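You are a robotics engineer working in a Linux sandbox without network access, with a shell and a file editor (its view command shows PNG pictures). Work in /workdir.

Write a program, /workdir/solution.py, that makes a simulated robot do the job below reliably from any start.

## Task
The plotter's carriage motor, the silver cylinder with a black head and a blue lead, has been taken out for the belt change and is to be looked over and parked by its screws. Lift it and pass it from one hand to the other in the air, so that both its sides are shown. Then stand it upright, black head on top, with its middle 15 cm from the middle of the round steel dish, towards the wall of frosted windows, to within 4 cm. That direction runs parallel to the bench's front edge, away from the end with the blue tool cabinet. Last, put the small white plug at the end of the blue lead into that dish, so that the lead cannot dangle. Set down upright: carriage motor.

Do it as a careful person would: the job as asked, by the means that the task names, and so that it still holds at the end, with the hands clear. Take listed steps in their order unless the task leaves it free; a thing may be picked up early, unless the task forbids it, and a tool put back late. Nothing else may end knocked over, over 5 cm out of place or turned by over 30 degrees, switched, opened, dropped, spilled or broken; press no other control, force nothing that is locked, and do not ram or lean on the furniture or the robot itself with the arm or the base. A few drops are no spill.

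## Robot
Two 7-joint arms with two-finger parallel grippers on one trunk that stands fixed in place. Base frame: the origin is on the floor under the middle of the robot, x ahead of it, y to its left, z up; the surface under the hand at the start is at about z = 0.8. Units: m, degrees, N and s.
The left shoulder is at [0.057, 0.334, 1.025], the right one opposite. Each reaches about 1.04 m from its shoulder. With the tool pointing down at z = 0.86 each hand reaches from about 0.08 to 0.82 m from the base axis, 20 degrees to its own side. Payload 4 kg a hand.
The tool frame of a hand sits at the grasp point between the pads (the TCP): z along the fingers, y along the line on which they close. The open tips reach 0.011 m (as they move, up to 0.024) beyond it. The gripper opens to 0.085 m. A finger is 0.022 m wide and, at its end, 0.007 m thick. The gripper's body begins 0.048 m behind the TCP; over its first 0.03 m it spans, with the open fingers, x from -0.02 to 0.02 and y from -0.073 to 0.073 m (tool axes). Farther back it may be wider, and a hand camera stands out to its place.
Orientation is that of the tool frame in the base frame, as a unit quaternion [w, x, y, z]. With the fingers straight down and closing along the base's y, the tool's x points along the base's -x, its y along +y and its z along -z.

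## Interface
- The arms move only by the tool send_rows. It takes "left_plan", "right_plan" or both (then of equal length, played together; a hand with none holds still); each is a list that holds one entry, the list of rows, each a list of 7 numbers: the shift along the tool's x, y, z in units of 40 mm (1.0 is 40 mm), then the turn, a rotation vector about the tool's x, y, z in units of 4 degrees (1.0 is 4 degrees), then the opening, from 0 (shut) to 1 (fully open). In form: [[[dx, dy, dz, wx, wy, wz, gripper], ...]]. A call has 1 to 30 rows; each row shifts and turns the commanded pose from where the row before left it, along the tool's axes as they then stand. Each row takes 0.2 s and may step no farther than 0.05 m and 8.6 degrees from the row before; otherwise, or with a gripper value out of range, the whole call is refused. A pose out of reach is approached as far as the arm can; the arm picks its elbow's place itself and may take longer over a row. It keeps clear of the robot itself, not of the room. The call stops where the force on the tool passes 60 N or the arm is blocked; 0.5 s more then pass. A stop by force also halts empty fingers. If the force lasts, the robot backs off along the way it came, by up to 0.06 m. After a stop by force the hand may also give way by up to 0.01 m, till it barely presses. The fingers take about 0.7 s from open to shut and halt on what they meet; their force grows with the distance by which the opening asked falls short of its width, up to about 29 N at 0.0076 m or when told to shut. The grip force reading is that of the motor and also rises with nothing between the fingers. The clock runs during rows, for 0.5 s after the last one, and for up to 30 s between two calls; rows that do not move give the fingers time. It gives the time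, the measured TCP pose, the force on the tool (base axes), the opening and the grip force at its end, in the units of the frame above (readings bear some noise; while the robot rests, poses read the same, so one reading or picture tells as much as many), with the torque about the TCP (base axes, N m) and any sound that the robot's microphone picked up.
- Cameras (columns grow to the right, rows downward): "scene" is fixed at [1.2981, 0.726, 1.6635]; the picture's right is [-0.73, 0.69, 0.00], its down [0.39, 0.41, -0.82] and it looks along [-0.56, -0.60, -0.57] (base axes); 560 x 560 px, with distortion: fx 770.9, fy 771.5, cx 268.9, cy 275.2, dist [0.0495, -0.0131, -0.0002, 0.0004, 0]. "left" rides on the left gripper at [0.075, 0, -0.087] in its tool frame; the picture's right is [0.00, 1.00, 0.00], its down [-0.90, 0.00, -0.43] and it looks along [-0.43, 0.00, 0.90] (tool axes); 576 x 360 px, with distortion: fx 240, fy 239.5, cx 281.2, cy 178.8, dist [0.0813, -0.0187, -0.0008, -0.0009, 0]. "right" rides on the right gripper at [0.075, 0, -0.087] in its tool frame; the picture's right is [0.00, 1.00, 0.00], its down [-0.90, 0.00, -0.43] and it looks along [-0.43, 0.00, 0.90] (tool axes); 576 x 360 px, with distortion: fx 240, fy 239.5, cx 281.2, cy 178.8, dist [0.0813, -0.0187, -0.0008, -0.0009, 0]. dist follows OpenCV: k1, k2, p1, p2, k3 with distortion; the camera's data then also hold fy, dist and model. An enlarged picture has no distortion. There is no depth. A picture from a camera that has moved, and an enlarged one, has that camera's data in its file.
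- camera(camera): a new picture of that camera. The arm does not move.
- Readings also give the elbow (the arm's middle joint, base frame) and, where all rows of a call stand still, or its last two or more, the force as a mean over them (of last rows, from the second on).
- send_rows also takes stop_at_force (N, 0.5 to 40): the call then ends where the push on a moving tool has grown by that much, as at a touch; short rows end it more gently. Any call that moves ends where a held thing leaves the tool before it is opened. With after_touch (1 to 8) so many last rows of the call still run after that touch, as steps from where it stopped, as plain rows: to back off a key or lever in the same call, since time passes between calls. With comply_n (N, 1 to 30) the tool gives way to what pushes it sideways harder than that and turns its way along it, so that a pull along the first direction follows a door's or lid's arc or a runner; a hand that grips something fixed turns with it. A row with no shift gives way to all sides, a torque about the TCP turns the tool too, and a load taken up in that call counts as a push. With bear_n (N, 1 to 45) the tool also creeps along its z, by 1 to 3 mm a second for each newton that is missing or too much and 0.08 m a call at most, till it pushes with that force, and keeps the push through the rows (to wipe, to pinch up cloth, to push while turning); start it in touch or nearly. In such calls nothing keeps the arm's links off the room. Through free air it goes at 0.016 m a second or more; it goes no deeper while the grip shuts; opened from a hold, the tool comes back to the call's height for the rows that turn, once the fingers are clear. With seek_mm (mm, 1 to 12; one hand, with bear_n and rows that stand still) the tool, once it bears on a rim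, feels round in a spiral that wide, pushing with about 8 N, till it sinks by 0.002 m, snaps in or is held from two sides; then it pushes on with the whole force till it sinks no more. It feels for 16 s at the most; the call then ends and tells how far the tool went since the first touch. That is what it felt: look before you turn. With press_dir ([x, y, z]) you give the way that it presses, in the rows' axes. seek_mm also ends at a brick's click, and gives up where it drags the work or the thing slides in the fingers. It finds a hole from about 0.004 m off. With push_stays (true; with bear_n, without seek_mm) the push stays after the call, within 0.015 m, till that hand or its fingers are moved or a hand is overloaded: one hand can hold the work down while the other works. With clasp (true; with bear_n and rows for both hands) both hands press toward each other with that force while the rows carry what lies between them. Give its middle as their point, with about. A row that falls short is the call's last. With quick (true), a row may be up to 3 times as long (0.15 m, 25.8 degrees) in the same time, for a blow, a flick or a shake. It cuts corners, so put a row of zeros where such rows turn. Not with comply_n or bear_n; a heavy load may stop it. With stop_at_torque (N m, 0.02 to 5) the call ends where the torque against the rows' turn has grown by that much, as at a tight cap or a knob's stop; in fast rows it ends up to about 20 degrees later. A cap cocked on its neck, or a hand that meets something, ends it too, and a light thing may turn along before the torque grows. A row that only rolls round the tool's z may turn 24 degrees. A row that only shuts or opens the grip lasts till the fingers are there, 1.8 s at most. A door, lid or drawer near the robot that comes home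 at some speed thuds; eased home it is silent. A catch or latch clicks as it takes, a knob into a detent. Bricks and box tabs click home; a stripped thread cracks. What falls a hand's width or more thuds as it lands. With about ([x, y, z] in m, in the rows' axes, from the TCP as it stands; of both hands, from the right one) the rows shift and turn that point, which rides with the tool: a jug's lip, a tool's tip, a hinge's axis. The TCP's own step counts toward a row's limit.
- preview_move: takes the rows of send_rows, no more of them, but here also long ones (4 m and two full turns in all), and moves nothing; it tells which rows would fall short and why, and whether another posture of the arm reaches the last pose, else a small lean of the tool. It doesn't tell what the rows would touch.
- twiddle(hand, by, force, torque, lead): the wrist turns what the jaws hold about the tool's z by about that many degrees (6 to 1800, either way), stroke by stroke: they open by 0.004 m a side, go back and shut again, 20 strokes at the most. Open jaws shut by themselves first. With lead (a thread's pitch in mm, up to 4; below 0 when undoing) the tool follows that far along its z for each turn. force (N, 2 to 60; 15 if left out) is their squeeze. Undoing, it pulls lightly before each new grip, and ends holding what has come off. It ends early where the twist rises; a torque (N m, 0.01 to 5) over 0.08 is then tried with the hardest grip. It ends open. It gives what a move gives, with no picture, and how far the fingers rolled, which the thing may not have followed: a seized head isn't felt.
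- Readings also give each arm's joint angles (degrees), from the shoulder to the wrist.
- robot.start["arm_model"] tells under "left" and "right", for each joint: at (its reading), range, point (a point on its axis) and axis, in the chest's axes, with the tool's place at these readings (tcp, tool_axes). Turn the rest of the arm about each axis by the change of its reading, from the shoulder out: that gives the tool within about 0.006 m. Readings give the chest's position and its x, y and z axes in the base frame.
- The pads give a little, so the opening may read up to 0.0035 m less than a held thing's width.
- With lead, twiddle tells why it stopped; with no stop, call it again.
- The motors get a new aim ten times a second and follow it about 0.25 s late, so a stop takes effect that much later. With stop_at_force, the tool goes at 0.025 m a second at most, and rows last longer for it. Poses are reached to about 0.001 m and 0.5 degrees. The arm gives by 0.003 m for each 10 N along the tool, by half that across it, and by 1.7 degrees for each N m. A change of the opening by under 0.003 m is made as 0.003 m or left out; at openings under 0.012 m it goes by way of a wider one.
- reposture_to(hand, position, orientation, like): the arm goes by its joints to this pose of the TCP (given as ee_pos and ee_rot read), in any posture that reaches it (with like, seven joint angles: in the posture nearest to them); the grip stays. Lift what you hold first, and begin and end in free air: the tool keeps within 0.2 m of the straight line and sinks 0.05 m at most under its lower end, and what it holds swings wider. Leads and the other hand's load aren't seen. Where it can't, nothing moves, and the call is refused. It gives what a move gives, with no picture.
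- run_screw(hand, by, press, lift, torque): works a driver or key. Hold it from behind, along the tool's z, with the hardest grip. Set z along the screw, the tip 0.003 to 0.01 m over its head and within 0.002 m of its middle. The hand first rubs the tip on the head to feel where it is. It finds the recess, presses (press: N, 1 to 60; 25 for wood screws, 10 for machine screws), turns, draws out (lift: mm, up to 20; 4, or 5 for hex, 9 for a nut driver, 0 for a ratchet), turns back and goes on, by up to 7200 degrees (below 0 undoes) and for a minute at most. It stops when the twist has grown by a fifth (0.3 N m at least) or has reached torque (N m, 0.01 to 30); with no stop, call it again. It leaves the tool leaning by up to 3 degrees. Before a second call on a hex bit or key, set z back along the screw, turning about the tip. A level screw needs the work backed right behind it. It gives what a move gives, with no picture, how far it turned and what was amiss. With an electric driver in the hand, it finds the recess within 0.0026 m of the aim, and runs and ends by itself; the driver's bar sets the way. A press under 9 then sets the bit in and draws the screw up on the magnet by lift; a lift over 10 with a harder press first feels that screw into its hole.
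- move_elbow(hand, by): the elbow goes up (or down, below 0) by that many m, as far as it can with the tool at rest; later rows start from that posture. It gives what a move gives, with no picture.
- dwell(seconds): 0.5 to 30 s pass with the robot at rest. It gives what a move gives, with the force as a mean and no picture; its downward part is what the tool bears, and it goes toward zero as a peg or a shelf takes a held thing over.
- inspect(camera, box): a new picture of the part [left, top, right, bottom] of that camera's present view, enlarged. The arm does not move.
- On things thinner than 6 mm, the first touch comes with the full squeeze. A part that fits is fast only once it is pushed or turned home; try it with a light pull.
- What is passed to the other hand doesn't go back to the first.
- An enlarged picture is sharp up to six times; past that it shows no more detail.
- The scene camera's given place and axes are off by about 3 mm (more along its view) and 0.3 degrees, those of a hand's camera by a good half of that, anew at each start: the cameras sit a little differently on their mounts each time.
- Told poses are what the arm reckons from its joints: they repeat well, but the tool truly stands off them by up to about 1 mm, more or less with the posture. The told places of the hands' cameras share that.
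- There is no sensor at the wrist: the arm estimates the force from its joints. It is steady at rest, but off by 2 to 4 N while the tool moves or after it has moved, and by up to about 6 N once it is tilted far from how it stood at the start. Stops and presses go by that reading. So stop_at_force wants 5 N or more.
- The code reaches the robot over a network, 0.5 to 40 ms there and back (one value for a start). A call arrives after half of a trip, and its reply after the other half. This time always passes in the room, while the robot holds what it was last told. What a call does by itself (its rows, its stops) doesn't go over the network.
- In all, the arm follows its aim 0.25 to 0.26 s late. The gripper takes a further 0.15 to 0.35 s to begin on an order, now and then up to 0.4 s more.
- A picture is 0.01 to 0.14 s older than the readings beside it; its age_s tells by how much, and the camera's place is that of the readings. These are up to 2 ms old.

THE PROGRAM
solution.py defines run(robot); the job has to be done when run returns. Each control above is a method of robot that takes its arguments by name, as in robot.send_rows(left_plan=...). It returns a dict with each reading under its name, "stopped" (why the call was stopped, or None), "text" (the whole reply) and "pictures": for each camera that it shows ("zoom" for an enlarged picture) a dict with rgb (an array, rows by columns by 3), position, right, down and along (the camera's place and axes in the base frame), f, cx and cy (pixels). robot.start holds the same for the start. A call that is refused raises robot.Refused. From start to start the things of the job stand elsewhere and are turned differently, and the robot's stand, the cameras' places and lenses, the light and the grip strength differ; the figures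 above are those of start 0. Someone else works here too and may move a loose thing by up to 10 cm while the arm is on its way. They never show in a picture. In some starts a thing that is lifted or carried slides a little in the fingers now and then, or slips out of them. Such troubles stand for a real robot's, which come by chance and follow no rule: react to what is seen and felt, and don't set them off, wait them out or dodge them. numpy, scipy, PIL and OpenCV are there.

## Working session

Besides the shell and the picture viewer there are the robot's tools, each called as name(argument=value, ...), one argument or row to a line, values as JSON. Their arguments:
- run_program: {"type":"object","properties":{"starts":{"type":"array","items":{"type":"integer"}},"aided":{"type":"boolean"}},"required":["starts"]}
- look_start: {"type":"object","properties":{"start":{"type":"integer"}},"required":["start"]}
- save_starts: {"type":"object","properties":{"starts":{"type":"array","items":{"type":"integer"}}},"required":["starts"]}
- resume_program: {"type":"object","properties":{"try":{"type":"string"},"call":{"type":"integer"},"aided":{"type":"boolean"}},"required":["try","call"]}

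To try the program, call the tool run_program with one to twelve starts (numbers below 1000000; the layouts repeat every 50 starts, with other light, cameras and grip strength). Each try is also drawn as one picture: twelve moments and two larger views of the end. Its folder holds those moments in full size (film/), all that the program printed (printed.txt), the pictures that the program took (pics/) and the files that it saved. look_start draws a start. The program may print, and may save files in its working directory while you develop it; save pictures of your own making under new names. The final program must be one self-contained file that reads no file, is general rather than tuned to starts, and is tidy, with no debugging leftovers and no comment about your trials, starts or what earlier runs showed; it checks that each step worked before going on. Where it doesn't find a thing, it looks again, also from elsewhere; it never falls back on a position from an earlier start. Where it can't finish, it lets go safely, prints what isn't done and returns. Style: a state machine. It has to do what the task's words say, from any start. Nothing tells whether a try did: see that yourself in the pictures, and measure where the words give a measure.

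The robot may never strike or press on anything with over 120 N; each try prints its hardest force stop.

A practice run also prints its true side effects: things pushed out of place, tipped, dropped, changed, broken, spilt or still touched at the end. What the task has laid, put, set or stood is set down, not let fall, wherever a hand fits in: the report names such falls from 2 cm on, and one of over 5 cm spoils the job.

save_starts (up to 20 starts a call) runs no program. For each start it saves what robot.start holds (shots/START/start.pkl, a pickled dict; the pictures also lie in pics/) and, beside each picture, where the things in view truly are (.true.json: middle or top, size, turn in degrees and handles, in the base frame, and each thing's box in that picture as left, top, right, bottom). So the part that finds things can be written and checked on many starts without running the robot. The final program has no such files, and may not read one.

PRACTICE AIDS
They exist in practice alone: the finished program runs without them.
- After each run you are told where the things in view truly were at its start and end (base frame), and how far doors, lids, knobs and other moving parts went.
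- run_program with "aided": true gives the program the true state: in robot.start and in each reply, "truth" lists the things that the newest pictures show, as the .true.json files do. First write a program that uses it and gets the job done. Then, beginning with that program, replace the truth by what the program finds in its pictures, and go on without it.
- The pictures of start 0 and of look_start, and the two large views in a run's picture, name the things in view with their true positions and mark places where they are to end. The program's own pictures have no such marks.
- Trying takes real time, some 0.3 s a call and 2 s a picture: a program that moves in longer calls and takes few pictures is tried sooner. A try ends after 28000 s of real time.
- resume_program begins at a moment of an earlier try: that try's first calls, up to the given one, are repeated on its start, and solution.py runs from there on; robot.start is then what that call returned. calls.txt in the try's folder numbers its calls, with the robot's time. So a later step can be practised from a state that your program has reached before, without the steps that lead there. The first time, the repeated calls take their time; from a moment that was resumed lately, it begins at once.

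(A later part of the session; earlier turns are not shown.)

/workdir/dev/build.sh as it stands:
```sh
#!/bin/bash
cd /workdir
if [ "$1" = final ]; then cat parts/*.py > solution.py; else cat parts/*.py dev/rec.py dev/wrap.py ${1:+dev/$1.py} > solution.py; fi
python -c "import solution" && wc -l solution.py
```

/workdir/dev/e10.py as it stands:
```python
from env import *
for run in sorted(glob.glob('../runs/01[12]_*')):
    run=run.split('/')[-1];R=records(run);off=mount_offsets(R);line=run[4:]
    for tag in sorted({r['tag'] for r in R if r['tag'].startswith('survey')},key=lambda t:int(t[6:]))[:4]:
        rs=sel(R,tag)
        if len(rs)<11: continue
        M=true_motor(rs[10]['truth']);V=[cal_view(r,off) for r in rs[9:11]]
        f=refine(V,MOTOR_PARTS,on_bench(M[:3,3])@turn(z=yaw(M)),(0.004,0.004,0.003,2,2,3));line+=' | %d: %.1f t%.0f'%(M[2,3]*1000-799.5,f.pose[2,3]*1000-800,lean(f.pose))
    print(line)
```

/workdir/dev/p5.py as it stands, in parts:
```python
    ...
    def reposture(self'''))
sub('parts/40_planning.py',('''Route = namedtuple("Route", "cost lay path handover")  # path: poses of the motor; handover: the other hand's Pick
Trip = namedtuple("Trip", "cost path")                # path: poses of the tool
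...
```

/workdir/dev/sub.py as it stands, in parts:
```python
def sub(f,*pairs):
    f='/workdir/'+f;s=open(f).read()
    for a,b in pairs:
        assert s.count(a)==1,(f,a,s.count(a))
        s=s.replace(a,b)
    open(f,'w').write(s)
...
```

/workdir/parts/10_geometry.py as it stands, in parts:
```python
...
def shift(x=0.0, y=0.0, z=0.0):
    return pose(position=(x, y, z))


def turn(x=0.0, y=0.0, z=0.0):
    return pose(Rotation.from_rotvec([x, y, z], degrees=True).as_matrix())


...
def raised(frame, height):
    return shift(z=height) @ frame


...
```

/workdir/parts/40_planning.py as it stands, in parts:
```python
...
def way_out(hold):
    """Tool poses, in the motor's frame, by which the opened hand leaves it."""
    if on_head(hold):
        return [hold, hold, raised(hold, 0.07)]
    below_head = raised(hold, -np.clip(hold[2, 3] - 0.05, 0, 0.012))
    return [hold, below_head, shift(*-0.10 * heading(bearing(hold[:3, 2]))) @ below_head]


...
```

```bash
cd /workdir; cat parts/50_job.py
```

```text
# ------------------------------------------------------------------------------------------ job

SAFE_Z = 1.08
PARK = {hand: shift(0.40, SIDE[hand] * 0.48, 1.16) @ aim(-SIDE[hand] * 45, 34) for hand in HANDS}
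MOTOR_SEEN, DISH_SEEN, PLUG_SEEN = 0.25, 0.25, 0.35    # the least scores of fits that are believed
MOTOR_FOUND, PLAINLY_SEEN = 0.32, 0.38                 # the same in a search, and the score that ends a search


class Arms:
    """The moves that the steps of the job are made of."""

    def __init__(self, rig, eyes):
        self.rig, self.eyes = rig, eyes

    def rise(self, hand):
        tool = self.rig.tool(hand)
        if tool[2, 3] < SAFE_Z - 0.01:
            self.rig.move(hand, raised(tool, SAFE_Z - tool[2, 3]))

    def travel(self, hand, goal, joints=None):
        """Take an empty hand over everything on the bench to the goal. Returns whether it got there."""
        if self.rig.at(hand, goal):
            return True
        self.rise(hand)
        chain, backs = self.rig.chains[hand], np.array([0, 0.05, 0.1, 0.15])
        inward = heading(bearing(chain.shoulder - goal[:3, 3]))
        stops = [shift(*back * inward) @ raised(goal, max(0.0, SAFE_Z - goal[2, 3])) for back in backs]
        postures, strains = chain.solve(stops) if joints is None else chain.follow([[goal, s] for s in stops], joints)
        best = np.argmin(strains + 5 * backs)
        above = stops[best]
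        if not self.rig.reposture(hand, above, postures[best]):
            self.rig.move(hand, above)
        if self.rig.at(hand, above, 0.05, 10) and not self.rig.at(hand, goal):
            self.rig.move(hand, goal, 0.1)
        return self.rig.at(hand, goal)

    def park(self, *hands):
        for hand in hands:
            self.travel(hand, PARK[hand])
            if self.rig.openings[hand] < 1:
                self.rig.grip(hand, FULL_OPENING)

    def overview(self, variation):
        """Wide views of the whole bench, from the fixed camera and from three places of each hand."""
        self.park(*HANDS)
        views = [self.eyes.wide(camera) for camera in ("scene", *HANDS)]
        for x in (0.70, 0.48):
            self.rig.move_both({hand: shift(x + 0.03 * variation, SIDE[hand] * (0.17 + 0.05 * abs(variation)), 1.15)
                                @ aim(-SIDE[hand] * 12, 58) for hand in HANDS}, 0.2)
            views += [self.eyes.wide(hand) for hand in HANDS]
        return views

    def watch(self, point, radius, variation):
        """Enlarged views of the point from both sides."""
        goals = {}
        for hand in HANDS:
            azimuth = -SIDE[hand] * 52 + 14 * variation
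            eye = point - 0.47 * (aim(azimuth, 60)[:3, 2])
            goals[hand] = shift(*eye) @ aim(azimuth, 48) @ shift(*-self.eyes.mounts[hand][:3, 3])
        self.rig.move_both(goals, 0.2)
        return [self.eyes.close_up(hand, point, radius) for hand in HANDS]

    def approach(self, pick, thing, locate, looks):
        """Come in along the grip's way, with a look at some of its steps.

        locate gives the thing's pose from an earlier one, or None if it is no longer there.
        Returns the thing's pose; if it has gone or something is in the way, backs out and returns None.
        """
        hand, grip = pick.hand, pick.grip
        for index, step in enumerate(grip.way):
            goal = thing @ grip.hold @ step
            last = index == len(grip.way) - 1
            self.rig.move(hand, goal, 0.025 if last else 0.08, **{"stop_at_force": 8} if last else {})
            seen = locate(thing) if index in looks else thing
            if seen is None or not self.rig.at(hand, goal, 0.006):
                self.back_out(pick, thing)
                return None
            thing = seen if index < len(grip.way) - 2 else thing
        return thing

    def back_out(self, pick, thing):
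        """Leave by the way that the hand came, from wherever it has got to."""
        way = [thing @ pick.grip.hold @ step for step in pick.grip.way]
        reached = np.argmin([apart(self.rig.tool(pick.hand), tool)[0] for tool in way])
        for tool in reversed(way[:reached]):
            self.rig.move(pick.hand, tool, 0.08)

    def holds(self, hand, least, most):
        return least < self.rig.width(hand) < most

    def lower(self, hand, height):
        """Go down until what the hand holds touches, which is expected with the tool at this height."""
        for _ in range(4):
            tool = self.rig.tool(hand)
            stopped = self.rig.move(hand, raised(tool, min(height - tool[2, 3], 0) - 0.012), 0.025, stop_at_force=5)
            now = self.rig.tool(hand)[2, 3]
            if stopped and (now < height + 0.006 or tool[2, 3] - now < 0.0015):
                return True
        return False

    def let_go(self, hand, motor):
        """Ease the fingers off the motor and draw the hand away. Returns the shift that it has not made."""
        width, (_, eased, out) = self.rig.width(hand), motor @ way_out(inverse(motor) @ self.rig.tool(hand))
        self.rig.grip(hand, *(width + more for more in (0.002, 0.002, 0.002, 0.005)))
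        self.rig.move(hand, eased, 0.03)
        self.rig.grip(hand, *(width + more for more in (0.010, 0.015, 0.02)))
        self.rig.move(hand, out, 0.06)
        if not self.rig.at(hand, out):
            self.rig.call("move_elbow", hand=hand, by=0.3)
            self.rig.move(hand, out, 0.06)
        return (out - self.rig.tool(hand))[:3, 3]


class State(enum.Enum):
    SURVEY = enum.auto()
    FETCH_MOTOR = enum.auto()
    CARRY_MOTOR = enum.auto()
    PASS_MOTOR = enum.auto()
    STAND_MOTOR = enum.auto()
    FETCH_PLUG = enum.auto()
    LAY_PLUG = enum.auto()
    FINISH = enum.auto()


class Job:
    """The state machine. Each state is a method of its name that returns the next state.

    Whatever goes wrong leads back to SURVEY, which looks at the bench afresh and decides what is left to do.
    """

    MOST_VISITS = 12

    def __init__(self, robot):
        self.rig = Rig(robot)
        self.eyes = Eyes(self.rig)
        self.arms, self.planner = Arms(self.rig, self.eyes), Planner(self.rig.chains)
        self.visits = Counter()
        self.motor = self.dish = self.plug = None       # poses, as last seen
        self.hand = self.hold = None                    # the hand that holds something, and its pose on that thing
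        self.receiver = None                            # the hand to which the motor has been passed
        self.route = None                               # the route last taken with the motor in hand
        self.places = None                              # free places in the dish, in its frame
        self.foot_height = np.inf                       # the least height at which the motor's foot has seemed to be
        self.plug_tries = 0                             # since the lead was last laid out
        self.parked = self.plug_in_dish = False

    def run(self):
        state = State.SURVEY
        while state is not None:
            self.visits[state] += 1
            if self.visits[state] > self.MOST_VISITS:
                state = State.FINISH
            try:
                state = getattr(self, state.name.lower())()
            except self.rig.robot.Refused as refusal:
                print("Refused:", refusal)
                state = None if state is State.FINISH else State.FINISH if self.hand else State.SURVEY

    # ------------------------------------------------------------------------------- looking

    def set_dish(self, dish):
        self.dish = dish
        self.planner.spot = dish[:3, 3] + PARKING_DISTANCE * self.planner.bench.leftward
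        self.planner.bench.things["dish"] = carry(dish, DISH_SKIN)

    def find_dish(self, views, variation):
        for candidate in dish_candidates(views)[:2]:
            close = self.arms.watch(carry(candidate.pose, (0, 0, 0.02)), 0.09, variation)
            fit = fit_dish(close, candidate.pose)
            if fit.score > DISH_SEEN:
                return fit.pose, close
        return None, []

    def examine_standing(self, candidate, variation):
        """The standing motor, seen closely. It is taken to be flat on the bench unless it leans or seems raised."""
        close = self.arms.watch(carry(candidate, (0, 0, 0.07)), 0.11, variation)
        flat = best_of([fit_resting_motor(close, candidate), fit_standing_motor(close, candidate[:3, 3])])
        free = refine(close, MOTOR_PARTS, flat.pose, (0.004, 0.004, 0.003, 2.5, 2.5, 3))
        if free.score > PLAINLY_SEEN:
            self.foot_height = min(self.foot_height, free.pose[2, 3])
            if free.pose[2, 3] - self.foot_height > 0.0028 or lean(free.pose) > 3.3:
                return Fit(free.score, raised(free.pose, BENCH_Z - self.foot_height))
        return Fit(free.score, flat.pose)

    def find_motor(self, views, variation):
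        """Look for it standing and, unless it is plainly there, lying."""
        bench = self.planner.bench
        standing = (self.examine_standing(fit.pose, variation) for fit in standing_candidates(views, bench)[:2])
        fallen = (fit_lying_motor(self.arms.watch(point, 0.14, variation), point)
                  for point in motor_spots(views, bench, 0.035, 0.025))
        fits = []
        for fit in itertools.chain(standing, fallen):
            if fit.score > PLAINLY_SEEN:
                return fit.pose
            fits += [fit] if fit.score > MOTOR_FOUND else []
        return best_of(fits).pose

    def find_plug(self, views, variation):
        motor = [carry(self.motor, corners) for _, corners in MOTOR_PARTS]
        for point in plug_candidates([view.hide(motor) for view in views], self.motor, self.dish):
            fit = best_of(fit_plug([view.hide(motor)], point) for view in self.arms.watch(point, 0.06, variation))
            if fit.score > PLUG_SEEN:
                return fit.pose
        return None

    def relocate_motor(self, hand, motor):
        fit = fit_resting_motor([self.eyes.close_up(hand, carry(motor, (0, 0, 0.07)), 0.11)], motor, 0.005, 5)
        distance, angle = apart(fit.pose, motor)
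        return fit.pose if fit.score > MOTOR_SEEN and distance < 0.012 and angle < 10 else None

    def relocate_plug(self, hand, plug):
        fit = fit_plug([self.eyes.close_up(hand, plug[:3, 3], 0.05)], plug[:3, 3])
        distance, angle = apart(fit.pose, plug)
        return fit.pose if fit.score > PLUG_SEEN and distance < 0.012 and angle < 25 else None

    def relocate_dish(self):
        """Follow the dish if it has been moved since the survey."""
        views = [self.eyes.wide(camera) for camera in ("scene", *HANDS)]
        fit = best_of(fit for fit in dish_candidates(views) if 0.015 < apart(fit.pose, self.dish)[0] < 0.15)
        if fit.score > max(DISH_SEEN, fit_dish(views, self.dish, 0.002).score + 0.12):
            self.set_dish(fit.pose)

    def stands_in_place(self):
        """Whether the motor is at its spot and flat on the bench; after many tries, whether it is nearly so."""
        off_by = np.linalg.norm((standing_at(self.planner.spot, yaw(self.motor)) - self.motor)[:2, 3])
        if self.visits[State.FETCH_MOTOR] > 6:
            return off_by < 0.028 and lean(self.motor) < 6
        return off_by < 0.022 and lean(self.motor) < 3 and self.motor[2, 3] < BENCH_Z + 0.002

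    def held_motor(self):
        return self.rig.tool(self.hand) @ inverse(self.hold)

    def holds_motor(self):
        return self.arms.holds(self.hand, 0.04, 0.07)

    def refit_hold(self, *earlier):
        """Look how the motor sits in the hand. Returns the other hand's view of it."""
        tool, middle = self.rig.tool(self.hand), carry(self.held_motor(), (0, 0, 0.07))
        other = self.eyes.close_up(OTHER[self.hand], middle, 0.12)
        fit = fit_held_motor([self.eyes.close_up(self.hand, middle, 0.12), other, *earlier], tool, self.hold)
        if fit.score > MOTOR_SEEN:
            self.hold = inverse(fit.pose) @ tool
        return other

    def reach(self, pick, thing, relocate, looks):
        """Bring the open fingers round a thing on the bench. Returns its pose, or None if that failed."""
        self.arms.park(OTHER[pick.hand])
        if self.arms.travel(pick.hand, thing @ pick.grip.hold @ pick.grip.way[0], pick.joints):
            found = self.arms.approach(pick, thing, lambda known: relocate(pick.hand, known), looks)
            if found is not None:
                return found
        self.planner.failed.append(thing @ pick.grip.hold)
        return None

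    def vetted(self, plan, tools_of):
        """A way to carry what is held, planned anew while the robot foresees that its arm would fall short."""
        for _ in range(5):
            way = plan()
            if way is None or not self.rig.falls_short(self.hand, tools_of(way.path, self.hold)):
                break
            self.planner.failed.append(way.path[-1] @ self.hold)
        return way

    def lost(self):
        """The hand is empty after all."""
        self.hand = None
        self.rig.call("dwell", seconds=1.0)
        return State.SURVEY

    # -------------------------------------------------------------------------------- states

    def survey(self):
        """Find everything and decide what is to be done next."""
        variation = (0, 0, 1, -1)[self.visits[State.SURVEY] % 4]
        views = self.arms.overview(variation)
        self.planner.bench = bench = Bench(views)
        dish, dish_views = self.find_dish(views, variation)
        self.motor = self.find_motor(views, variation)
        if dish is None or self.motor is None:
            return State.SURVEY
        self.set_dish(dish)
        bench.forget(dish[None, :3, 3], DISH_RADIUS + 0.03)
        bench.forget(carry(self.motor, MOTOR_SKIN), 0.04)
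        self.parked = self.receiver is not None and self.stands_in_place()
        if not self.parked:
            return State.FETCH_MOTOR
        self.places = carry(inverse(dish), [*free_places(dish_views, dish), dish[:3, 3]])
        self.plug = self.find_plug(views, variation)
        self.plug_in_dish = self.plug is None and lead_in_dish(dish_views, dish)
        if self.plug_in_dish:
            return State.FINISH
        self.plug_tries += 1
        if self.plug_tries > 3:
            return State.FETCH_MOTOR
        return State.SURVEY if self.plug is None else State.FETCH_PLUG

    def fetch_motor(self):
        """Take the motor by its can and lift it."""
        self.planner.bench.things.pop("motor", None)
        self.route, self.parked, self.plug_tries = None, False, 0
        pick = self.planner.motor_pick(self.motor, self.receiver)
        motor = pick and self.reach(pick, self.motor, self.relocate_motor, range(5))
        if motor is None:
            return State.SURVEY
        hand = pick.hand
        self.receiver = hand if hand == self.receiver else None
        self.hand, self.hold = hand, inverse(motor) @ self.rig.tool(hand)
        self.rig.grip(hand, 0)
        if not self.holds_motor():
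            self.rig.grip(hand, FULL_OPENING)
            self.arms.back_out(pick, motor)
            return self.lost()
        self.rig.move(hand, raised(self.rig.tool(hand), CARRY_HEIGHT), 0.08)
        return State.CARRY_MOTOR

    def carry_motor(self):
        """Hang the lead clear of the bench, lay it out and bring the motor over its place."""
        if not self.holds_motor():
            return self.lost()
        self.refit_hold()
        state = self.hand, self.hold, self.held_motor(), self.rig.joints(self.hand), self.route and self.route.lay
        self.route = None if self.receiver else self.vetted(lambda: self.planner.route_to_pass(*state), tool_path)
        self.route = self.route or self.vetted(lambda: self.planner.route_to_stand(*state), tool_path)
        if self.route is None:
            return State.STAND_MOTOR
        for motor in self.route.path:
            self.rig.move(self.hand, motor @ self.hold, 0.1)
            if not self.holds_motor():
                return self.lost()
        return State.PASS_MOTOR if self.route.handover else State.STAND_MOTOR

    def pass_motor(self):
        """The other hand takes the head; only then does the first let go of the can."""
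        pick, giver = self.route.handover, self.hand
        side_view = self.refit_hold()
        motor = self.held_motor()
        if apart(motor, self.route.path[-1])[1] > 10 or np.isinf(sharing_cost(self.hold, pick.grip)):
            return State.CARRY_MOTOR

        def locate(known):
            self.refit_hold(side_view)
            distance, angle = apart(self.held_motor(), known)
            return self.held_motor() if self.holds_motor() and distance < 0.012 and angle < 8 else None

        beside = shift(0, SIDE[pick.hand] * 0.10, 0.04) @ motor @ pick.grip.hold @ pick.grip.way[0]
        if self.arms.travel(pick.hand, beside, pick.joints):
            motor = self.arms.approach(pick, motor, locate, (0, 2))
            if motor is not None and abs(self.rig.grip(pick.hand, 0) - HEAD_WIDTH) < 0.005:
                motor = self.held_motor()
                self.receiver = self.hand = pick.hand
                self.hold = inverse(motor) @ self.rig.tool(pick.hand)
                missing = self.arms.let_go(giver, motor)
                if np.linalg.norm(missing) > 0.02:
                    self.rig.move(self.hand, shift(*-missing) @ self.rig.tool(self.hand), 0.06)
                self.arms.park(giver)
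                return State.STAND_MOTOR
        self.rig.grip(pick.hand, FULL_OPENING)
        self.arms.back_out(pick, self.held_motor())
        self.arms.park(pick.hand)
        return State.CARRY_MOTOR

    def stand_motor(self):
        """Set the motor down upright: at its place if there is a route, else wherever there is room."""
        hand = self.hand
        if not self.holds_motor():
            return self.lost()
        self.refit_hold()
        self.relocate_dish()
        hold, joints = self.hold, self.rig.joints(hand)
        trip = self.route and self.vetted(lambda: self.planner.stand(hand, hold, joints, self.route.lay), tool_path)
        trip = trip or self.vetted(lambda: self.planner.put_down(hand, hold, self.held_motor(), joints), tool_path)
        if trip is None:
            return State.FINISH
        for index, motor in enumerate(trip.path[:-1]):
            self.rig.move(hand, motor @ self.hold, 0.06)
            if not self.holds_motor():
                return self.lost()
            if index == 0:
                self.refit_hold()
                if apart(self.hold, hold)[0] > 0.008:
                    return State.STAND_MOTOR
        if not self.arms.lower(hand, (trip.path[-1] @ self.hold)[2, 3]):
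            return State.FINISH
        self.arms.let_go(hand, self.held_motor())
        self.hand = None
        return State.SURVEY

    def fetch_plug(self):
        """Take the plug by its sides and lift it."""
        self.planner.bench.things["motor"] = carry(self.motor, MOTOR_SKIN)
        self.planner.bench.forget(self.plug[None, :3, 3], 0.035)
        pick = self.planner.plug_pick(self.plug, self.motor, self.dish, self.receiver)
        if pick is None:
            return State.FETCH_MOTOR
        hand = pick.hand
        self.rig.grip(hand, PLUG_OPENING)
        plug = self.reach(pick, self.plug, self.relocate_plug, (0, 2))
        if plug is None:
            return State.SURVEY
        self.hand, self.hold, self.plug = hand, pick.grip.hold, plug
        self.rig.grip(hand, 0)
        if not self.holds_plug():
            self.rig.grip(hand, PLUG_OPENING)
            return self.lost()
        self.rig.move(hand, raised(self.rig.tool(hand), PLUG_HEIGHT), 0.06)
        return State.LAY_PLUG

    def holds_plug(self):
        return self.arms.holds(self.hand, 0.007, 0.023)

    def lay_plug(self):
        """Carry the plug round to the dish and lay it on a free part of the floor."""
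        hand = self.hand
        self.relocate_dish()
        trip = self.vetted(lambda: self.planner.plug_trip(hand, self.hold, self.plug, self.rig.joints(hand),
                                                          self.motor, carry(self.dish, self.places)), np.matmul)
        if trip is None:
            return State.FINISH
        *way, end = trip.path @ self.hold
        for tool in way:
            self.rig.move(hand, tool, 0.08)
            if not self.holds_plug():
                return self.lost()
        self.rig.move(hand, end, 0.025, stop_at_force=6)
        self.rig.grip(hand, *np.linspace(self.rig.width(hand) + 0.004, self.rig.width(hand) + 0.009, 3))
        self.rig.move(hand, way[-1], 0.05)
        self.hand = None
        return State.SURVEY

    def finish(self):
        """Let go of whatever is still held, take the hands away and tell what is not done."""
        if self.hand is not None and self.holds_motor():
            self.route = None
            self.stand_motor()
        if self.hand is not None:
            self.arms.lower(self.hand, BENCH_Z)
            self.rig.grip(self.hand, *np.linspace(self.rig.width(self.hand), FULL_OPENING, 12))
            self.rig.move(self.hand, self.rig.tool(self.hand) @ shift(z=-0.1), 0.06)
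        self.arms.park(*HANDS)
        for done, step in ((self.receiver, "passing the motor from one hand to the other"),
                           (self.parked, "standing the motor beside the dish"),
                           (self.plug_in_dish, "putting the plug into the dish")):
            if not done:
                print("Not done:", step)
        return None


def run(robot):
    Job(robot).run()
```

```bash
cd /workdir/dev; sed -i 's/def offsets(R)/def mount_offsets(R)/' env.py; sed -i 's/off=offsets(R)/off=mount_offsets(R)/' e10.py; cat plan_test.py wrap.py rec.py
```

```text
from env import *
CL=[((.015,.28),(.065,.095,.032)),((.195,.28),(.12,.17,.06)),((.175,-.19),(.025,.125,.014)),((-.025,-.312),(.02,.125,.015)),((.315,.11),(.06,.06,.18)),((.29,0.02),(.08,.08,.06)),((.28,-.17),(.08,.11,.05))]
def truth_bench(t):
    B=Bench.__new__(Bench);B.heights=np.zeros(Bench.CELLS.shape[:2]);b=np.array(t['service bench']['top'])
    for c,z in CL: B.heights[(np.abs(Bench.CELLS[...,:2]-b[:2]-c)<np.array(z[:2])/2).all(2)]=z[2]*1.5+.005
    D=on_bench(t['steel parts dish']['centre']);B.top=Bench.CELLS[...,0]>b[0]-.29;B.things={'dish':carry(D,DISH_SKIN)};return B,D
class FR:
    def __init__(s,S): s.start=S
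if __name__=='__main__':
  pl=None
  for s in map(int,sys.argv[1:]):
    rig=Rig(FR(load(s)));t=truth(s);t0=time.time();pl=Planner(rig.chains);pl.bench,D=truth_bench(t);pl.spot=D[:3,3]+(0,.15,0);M=true_motor(t)
    if s==0: print([rig.chains[h].solve([PARK[h]]) for h in HANDS],len(pl.can_grips),len(pl.head_grips))
    p=pl.motor_pick(M,None);t1=time.time()
    if p is None: print(s,'NONE');continue
    r0=pl.route_to_pass(p.hand,p.grip.hold,raised(M,.1),p.joints)
    H=seated(p.grip.hold);Ms=raised(M,.1)@p.grip.hold@inverse(H);r2=pl.route_to_stand(p.hand,H,Ms,p.joints);q=None
    st=pl.stand(p.hand,H,r2.joints,r2.lay) if r2 else pl.put_down(p.hand,H,Ms,p.joints);q=st and pl.pick_for(HANDS,st.path[-1],pl.route_to_pass)
    f=lambda r:'%.1f'%r.cost if r else 'NONE'
    print(s,p.hand[0],'az%d'%(bearing(p.grip.hold[:3,2])%360),f(p),f(r0),'seated',f(r2),f(st),'re',f(q),'%.0fs |'%(t1-t0))

def _fm(M): return 'None' if M is None else '%s y%d t%.0f'%(np.round(M[:3,3]*1000).astype(int).tolist(),yaw(M),lean(M))
def _err(M,T,at=(0,0,0.097)):
    d=(carry(M,at)-carry(T,at))*1000;r=rotation_between(T,M);return 'err(%.0f,%.0f,%.0f t%.0f y%.0f)'%(*d,np.hypot(r[0],r[1]),r[2])
def run(robot):
    import time,traceback
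    job=Job(robot);rec=Recorder(job.rig);trace=[];G=globals()
    def wrap_state(name):
        f=getattr(job,name)
        def g():
            rec.tag='%s%d'%(name,job.visits[State[name.upper()]]);c=time.process_time();r=f();trace.append(name[0]+name.partition('_')[2][:1])
            t=rec.truth;s='-> %s cpu %.0f w %.4f %.4f'%(r and r.name,time.process_time()-c,job.rig.width('left'),job.rig.width('right'))
            if 'carriage motor' in t: s+=' true M '+_fm(true_motor(t))
            if 'motor lead plug' in t: s+=' P %s'%t['motor lead plug']['centre']
            if name=='survey' and job.motor is not None: s+=' seen '+_fm(job.motor)+' foot %.1f'%(job.foot_height*1000)
            rec.say(s);return r
        setattr(job,name,g)
    for st in State:
        wrap_state(st.name.lower())
    def wrap_fit(name,what):
        f=G['_o_'+name]=G.get('_o_'+name,G[name])
        def g(*a,**k):
            depth[0]+=1;r=f(*a,**k);depth[0]-=1
            if depth[0]: return r
            for q in (r if isinstance(r,list) else [r]):
                t=rec.truth;e=''
                try:
                    if what=='M': e=_err(q.pose,true_motor(t))
                    if what=='P': e=_err(q.pose,true_plug(t),(0,0,0))
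                    if what=='D': e=_err(q.pose,on_bench(t['steel parts dish']['centre']),(0,0,0))
                except Exception: pass
                rec.say('  ',name,'%.2f'%q.score,_fm(q.pose),e)
            return r
        G[name]=g
    depth=[0]
    for n,w in _FITS:
        if n in G: wrap_fit(n,w)
    def wrap_plan(name):
        f=getattr(job.planner,name)
        def g(*a,**k):
            pd[0]+=1;r=f(*a,**k);pd[0]-=1
            if not pd[0]:
                d='None' if r is None else '%.1f'%r.cost
                if isinstance(r,Pick): d+=' %s az%d p%d'%(r.hand,bearing(r.grip.hold[:3,2]),lean(r.grip.hold)-89.5)
                if isinstance(r,(Route,Trip)): d+=' end '+_fm(r.path[-1])
                if isinstance(r,Route): d+=' lay%d j%s'%(r.lay[0],np.degrees(r.joints).astype(int).tolist())+(' take z%d tilt%d'%(r.handover.grip.hold[2,3]*1000,lean(r.handover.grip.hold)) if r.handover else '')
                rec.say('  PLAN',name,d)
                if r is None and name!='x':
                    b=job.planner.bench;_pickle.dump(dict(name=name,args=[tuple(x) if isinstance(x,Lay) else x for x in a],spot=job.planner.spot,heights=b.heights,things=b.things),open('none_%s_%s.pkl'%(rec.tag,name),'wb'))
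            return r
        setattr(job.planner,name,g)
    pd=[0];pm=robot.preview_move
    def fs(hand,path):
        r=pm(**{hand+'_plan':[job.rig._rows(hand,[job.rig.tool(hand),*path])]});x=Rig.falls_short(job.rig,hand,path)
        if x or 'short' in r['text'] and not said: rec.say('  PREVIEW',x,r['text'][:200],{k:v for k,v in r.items() if 'short' in k});said.append(1)
        return x
    said=[];job.rig.falls_short=fs
    for n in('motor_pick','route_to_pass','route_to_stand','stand','put_down','plug_pick','plug_trip'): wrap_plan(n)
    if 'dev_hook' in G: dev_hook(job,rec)
    try: job.run()
    except Exception: print(traceback.format_exc()[-900:]);rec.say(traceback.format_exc())
    print(' '.join(trace),'t%.0f'%job.rig.readings['t']);rec.say('TRACE',' '.join(trace))
_FITS=[('dish_candidates','D'),('fit_dish','D'),('standing_candidates','M'),('fit_standing_motor','M'),('fit_resting_motor','M'),('fit_lying_motor','M'),('fit_held_motor','M'),('fit_plug','P')]

import pickle as _pickle
class Recorder:
    """dev: wraps rig.call, keeps pictures with truth"""
    def __init__(s,rig):
        s.rig=rig;s.inner=rig.call;rig.call=s.call;s.tag='start';s.truth={};s.f=open('rec.pkl','wb');s.log=open('log.txt','w');s.last={};s.warned=0
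        s.take(rig.readings)
    def take(s,r):
        if 'truth' in r: s.last={x['name']:x for x in r['truth']};s.truth.update(s.last)
        for cam,p in (r.get('pictures') or {}).items():
            q=dict(p);q['rgb']=cv2.imencode('.png',p['rgb'])[1]
            _pickle.dump(dict(tag=s.tag,cam=cam,pic=q,t=s.rig.readings['t'],tools={h:s.rig.tool(h) for h in HANDS},widths={h:s.rig.width(h) for h in HANDS},truth=dict(s.truth),fresh=list(s.last)),s.f);s.f.flush()
    def call(s,control,**a):
        try: r=s.inner(control,**a)
        except Exception as e: s.say('REFUSED',control,str(e)[:200]);raise
        if control in('camera','inspect'): s.take(r)
        elif 'truth' in r: s.truth.update({x['name']:x for x in r['truth']})
        for h in HANDS:
            j=r.get(h+'_joint angles');e=r.get(h+'_elbow')
            if j and control not in('camera','inspect') and (e[2]<1.12 or abs(j[2])>75 or max(map(abs,j))>170) and s.warned!=(s.tag,h): s.warned=(s.tag,h);s.say('POSTURE',h,np.round(j).astype(int).tolist(),e)
        if r.get('stopped'): s.say('STOPPED',control,r['stopped'][:110])
        return r
    def say(s,*a): print('%.1f'%s.rig.readings['t'],s.tag,*a,file=s.log,flush=True)
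_MARKS={'left mount screw':(-20.0,-8.0,108),'right mount screw':(18.5,7.5,108),'rear mount screw':(-11,30.5,108)}
def true_motor(t):
    m=t['carriage motor']
    if m['tilt']<1: return shift(*m['centre'])@turn(z=m['yaw'])@shift(*-MOTOR_MIDDLE)
    ax=np.array(t['motor pulley']['axis'],float);ax/=np.linalg.norm(ax);piv=np.array(t['motor pulley']['pivot'])
    d=np.array(m['centre'])-piv;d-=ax*(d@ax);d/=np.linalg.norm(d)
    R=np.column_stack([d,np.cross(ax,d),ax])@turn(z=-bearing(MOTOR_MIDDLE))[:3,:3]
    return pose(R,m['centre'])@shift(*-MOTOR_MIDDLE)
def true_plug(t):
    p=t['motor lead plug'];c=np.array(p['centre']);a=p['yaw']
    if 'motor lead' in t:
        b=bearing(c-np.array(t['motor lead']['corners'][-1]))
        if abs(wrap(a-b))>90: a+=180
    return shift(c[0],c[1],c[2]-0.006)@turn(z=a)
```

```bash
cd /workdir/dev; export OMP_NUM_THREADS=1 OPENBLAS_NUM_THREADS=1; (timeout 560 python plan_test.py $(seq 0 19) > /tmp/pa.txt 2>&1 &) ; timeout 560 python plan_test.py $(seq 20 39) > /tmp/pb.txt 2>&1; sleep 15; cat /tmp/pa.txt /tmp/pb.txt
```

```text
[(array([[-1.4,  0.2, -0.3,  1.7, -0.9,  1.6,  2. ]]), array([0.])), (array([[-1.4,  0.2, -0.3,  1.7, -0.9,  1.6,  2. ]]), array([0.]))] 131 12
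0 l az199 1.4 0.9 seated NONE NONE re NONE 9s |
1 r az40 0.6 0.5 seated NONE NONE re NONE 11s |
2 l az210 1.7 0.8 seated NONE NONE re NONE 11s |
3 l az270 3.0 1.5 seated NONE NONE re NONE 15s |
4 r az89 0.7 0.5 seated NONE NONE re NONE 10s |
5 l az199 1.3 0.7 seated NONE NONE re NONE 8s |
6 r az199 1.5 0.9 seated NONE NONE re NONE 13s |
7 l az89 0.6 0.4 seated NONE NONE re NONE 14s |
8 l az290 4.3 2.8 seated NONE NONE re NONE 12s |
9 r az40 2.1 1.8 seated NONE NONE re NONE 12s |
10 r az0 1.5 0.9 seated NONE NONE re NONE 7s |
11 r az180 1.4 0.8 seated NONE NONE re NONE 9s |
12 l az199 1.6 1.0 seated NONE NONE re NONE 14s |
13 r az9 0.8 0.6 seated NONE NONE re NONE 14s |
14 l az270 2.9 1.6 seated NONE NONE re NONE 18s |
15 l az70 0.6 0.5 seated NONE NONE re NONE 8s |
16 l az270 2.7 1.3 seated NONE NONE re NONE 19s |
17 r az180 1.3 0.7 seated NONE NONE re NONE 9s |
18 r az40 0.8 0.5 seated NONE NONE re NONE 15s |
19 l az199 1.9 1.3 seated NONE NONE re NONE 11s |
20 l az40 0.8 0.7 seated NONE NONE re NONE 10s |
21 l az119 1.0 0.5 seated NONE NONE re NONE 7s |
22 r az199 0.8 0.5 seated NONE NONE re NONE 10s |
23 l az199 1.2 0.8 seated NONE NONE re NONE 7s |
24 l az199 1.3 1.0 seated NONE NONE re NONE 9s |
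25 r az29 0.6 0.4 seated NONE NONE re NONE 23s |
26 l az270 3.0 1.5 seated NONE NONE re NONE 20s |
27 r az89 0.6 0.5 seated NONE NONE re NONE 16s |
28 r az190 1.2 0.9 seated NONE NONE re NONE 10s |
29 l az270 2.8 1.6 seated NONE NONE re NONE 17s |
30 l az270 3.4 2.0 seated NONE NONE re NONE 14s |
31 r az119 2.1 1.5 seated NONE NONE re NONE 21s |
32 l az199 1.3 0.7 seated NONE NONE re NONE 10s |
33 l az109 1.2 0.6 seated NONE NONE re NONE 13s |
34 l az80 0.7 0.5 seated NONE NONE re NONE 11s |
35 r az270 2.8 1.3 seated NONE NONE re NONE 13s |
36 l az80 0.9 0.8 seated NONE NONE re NONE 15s |
37 l az199 1.9 1.1 seated NONE NONE re NONE 11s |
38 r az19 3.0 2.6 seated NONE NONE re NONE 18s |
39 l az270 3.2 1.7 seated NONE NONE re NONE 11s |
```

```bash
cd /workdir/dev; cat sub.py; cat > p6.py <<'E'
from sub import *
sub('parts/40_planning.py',('''    below_head = raised(hold, -np.clip(hold[2, 3] - 0.05, 0, 0.012))
''','''    dip = np.degrees(np.clip(hold[2, 3] - 0.05, 0, 0.012) / 0.11)
    below_head = hold @ shift(z=-0.11) @ turn(y=-dip) @ shift(z=0.11)
'''))
E
python p6.py; export OMP_NUM_THREADS=1 OPENBLAS_NUM_THREADS=1; (timeout 570 python plan_test.py $(seq 0 11) > /tmp/pa.txt 2>&1 &) ; timeout 570 python plan_test.py $(seq 24 35) > /tmp/pb.txt 2>&1; sleep 5; cat /tmp/pa.txt /tmp/pb.txt
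```

```text
def sub(f,*pairs):
    f='/workdir/'+f;s=open(f).read()
    for a,b in pairs:
        assert s.count(a)==1,(f,a,s.count(a))
        s=s.replace(a,b)
    open(f,'w').write(s)
def between(f,a,b,new):
    f='/workdir/'+f;s=open(f).read();i=s.index(a);j=s.index(b,i) if b else len(s)
    open(f,'w').write(s[:i]+new+s[j:])
[(array([[-1.4,  0.2, -0.3,  1.7, -0.9,  1.6,  2. ]]), array([0.])), (array([[-1.4,  0.2, -0.3,  1.7, -0.9,  1.6,  2. ]]), array([0.]))] 131 12
0 l az199 1.4 0.9 seated 1.5 0.7 re 0.7 9s |
1 r az40 0.6 0.5 seated 1.1 0.8 re 0.6 10s |
2 l az210 1.7 0.8 seated 1.0 0.5 re 0.8 11s |
3 l az270 3.0 1.5 seated 2.4 1.1 re 0.8 14s |
4 r az89 0.7 0.5 seated 2.6 2.3 re 0.7 9s |
5 l az199 1.3 0.7 seated 1.0 0.7 re 0.6 7s |
6 r az199 1.5 0.9 seated 0.9 0.6 re 1.2 12s |
7 l az89 0.6 0.4 seated 1.5 1.2 re 0.5 13s |
8 l az290 4.3 2.8 seated 4.2 2.2 re 1.4 12s |
9 r az40 2.1 1.8 seated 1.8 1.0 re 0.8 9s |
10 r az0 1.5 0.9 seated 1.1 0.6 re 0.6 5s |
11 r az180 1.4 0.8 seated 1.1 0.8 re 0.6 7s |
24 l az199 1.3 1.0 seated 1.2 0.7 re 0.7 8s |
25 r az29 0.6 0.4 seated 0.9 0.5 re 0.5 21s |
26 l az270 3.0 1.5 seated 2.6 1.2 re 1.5 19s |
27 r az89 0.6 0.5 seated 2.2 1.8 re 0.6 16s |
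28 r az190 1.2 0.9 seated 0.8 0.6 re 0.8 10s |
29 l az270 2.8 1.6 seated 2.5 1.2 re 1.9 17s |
30 l az270 3.4 2.0 seated 2.9 1.4 re 1.8 13s |
31 r az119 2.1 1.5 seated 3.2 2.5 re 0.6 16s |
32 l az199 1.3 0.7 seated 1.0 0.7 re 1.0 8s |
33 l az109 1.2 0.6 seated 1.2 0.9 re 0.9 10s |
34 l az80 0.7 0.5 seated 1.7 1.4 re 0.6 9s |
35 r az270 2.8 1.3 seated 2.7 1.8 re 1.6 10s |
```

```bash
cd /workdir; dev/build.sh
```

```text
1577 solution.py
```

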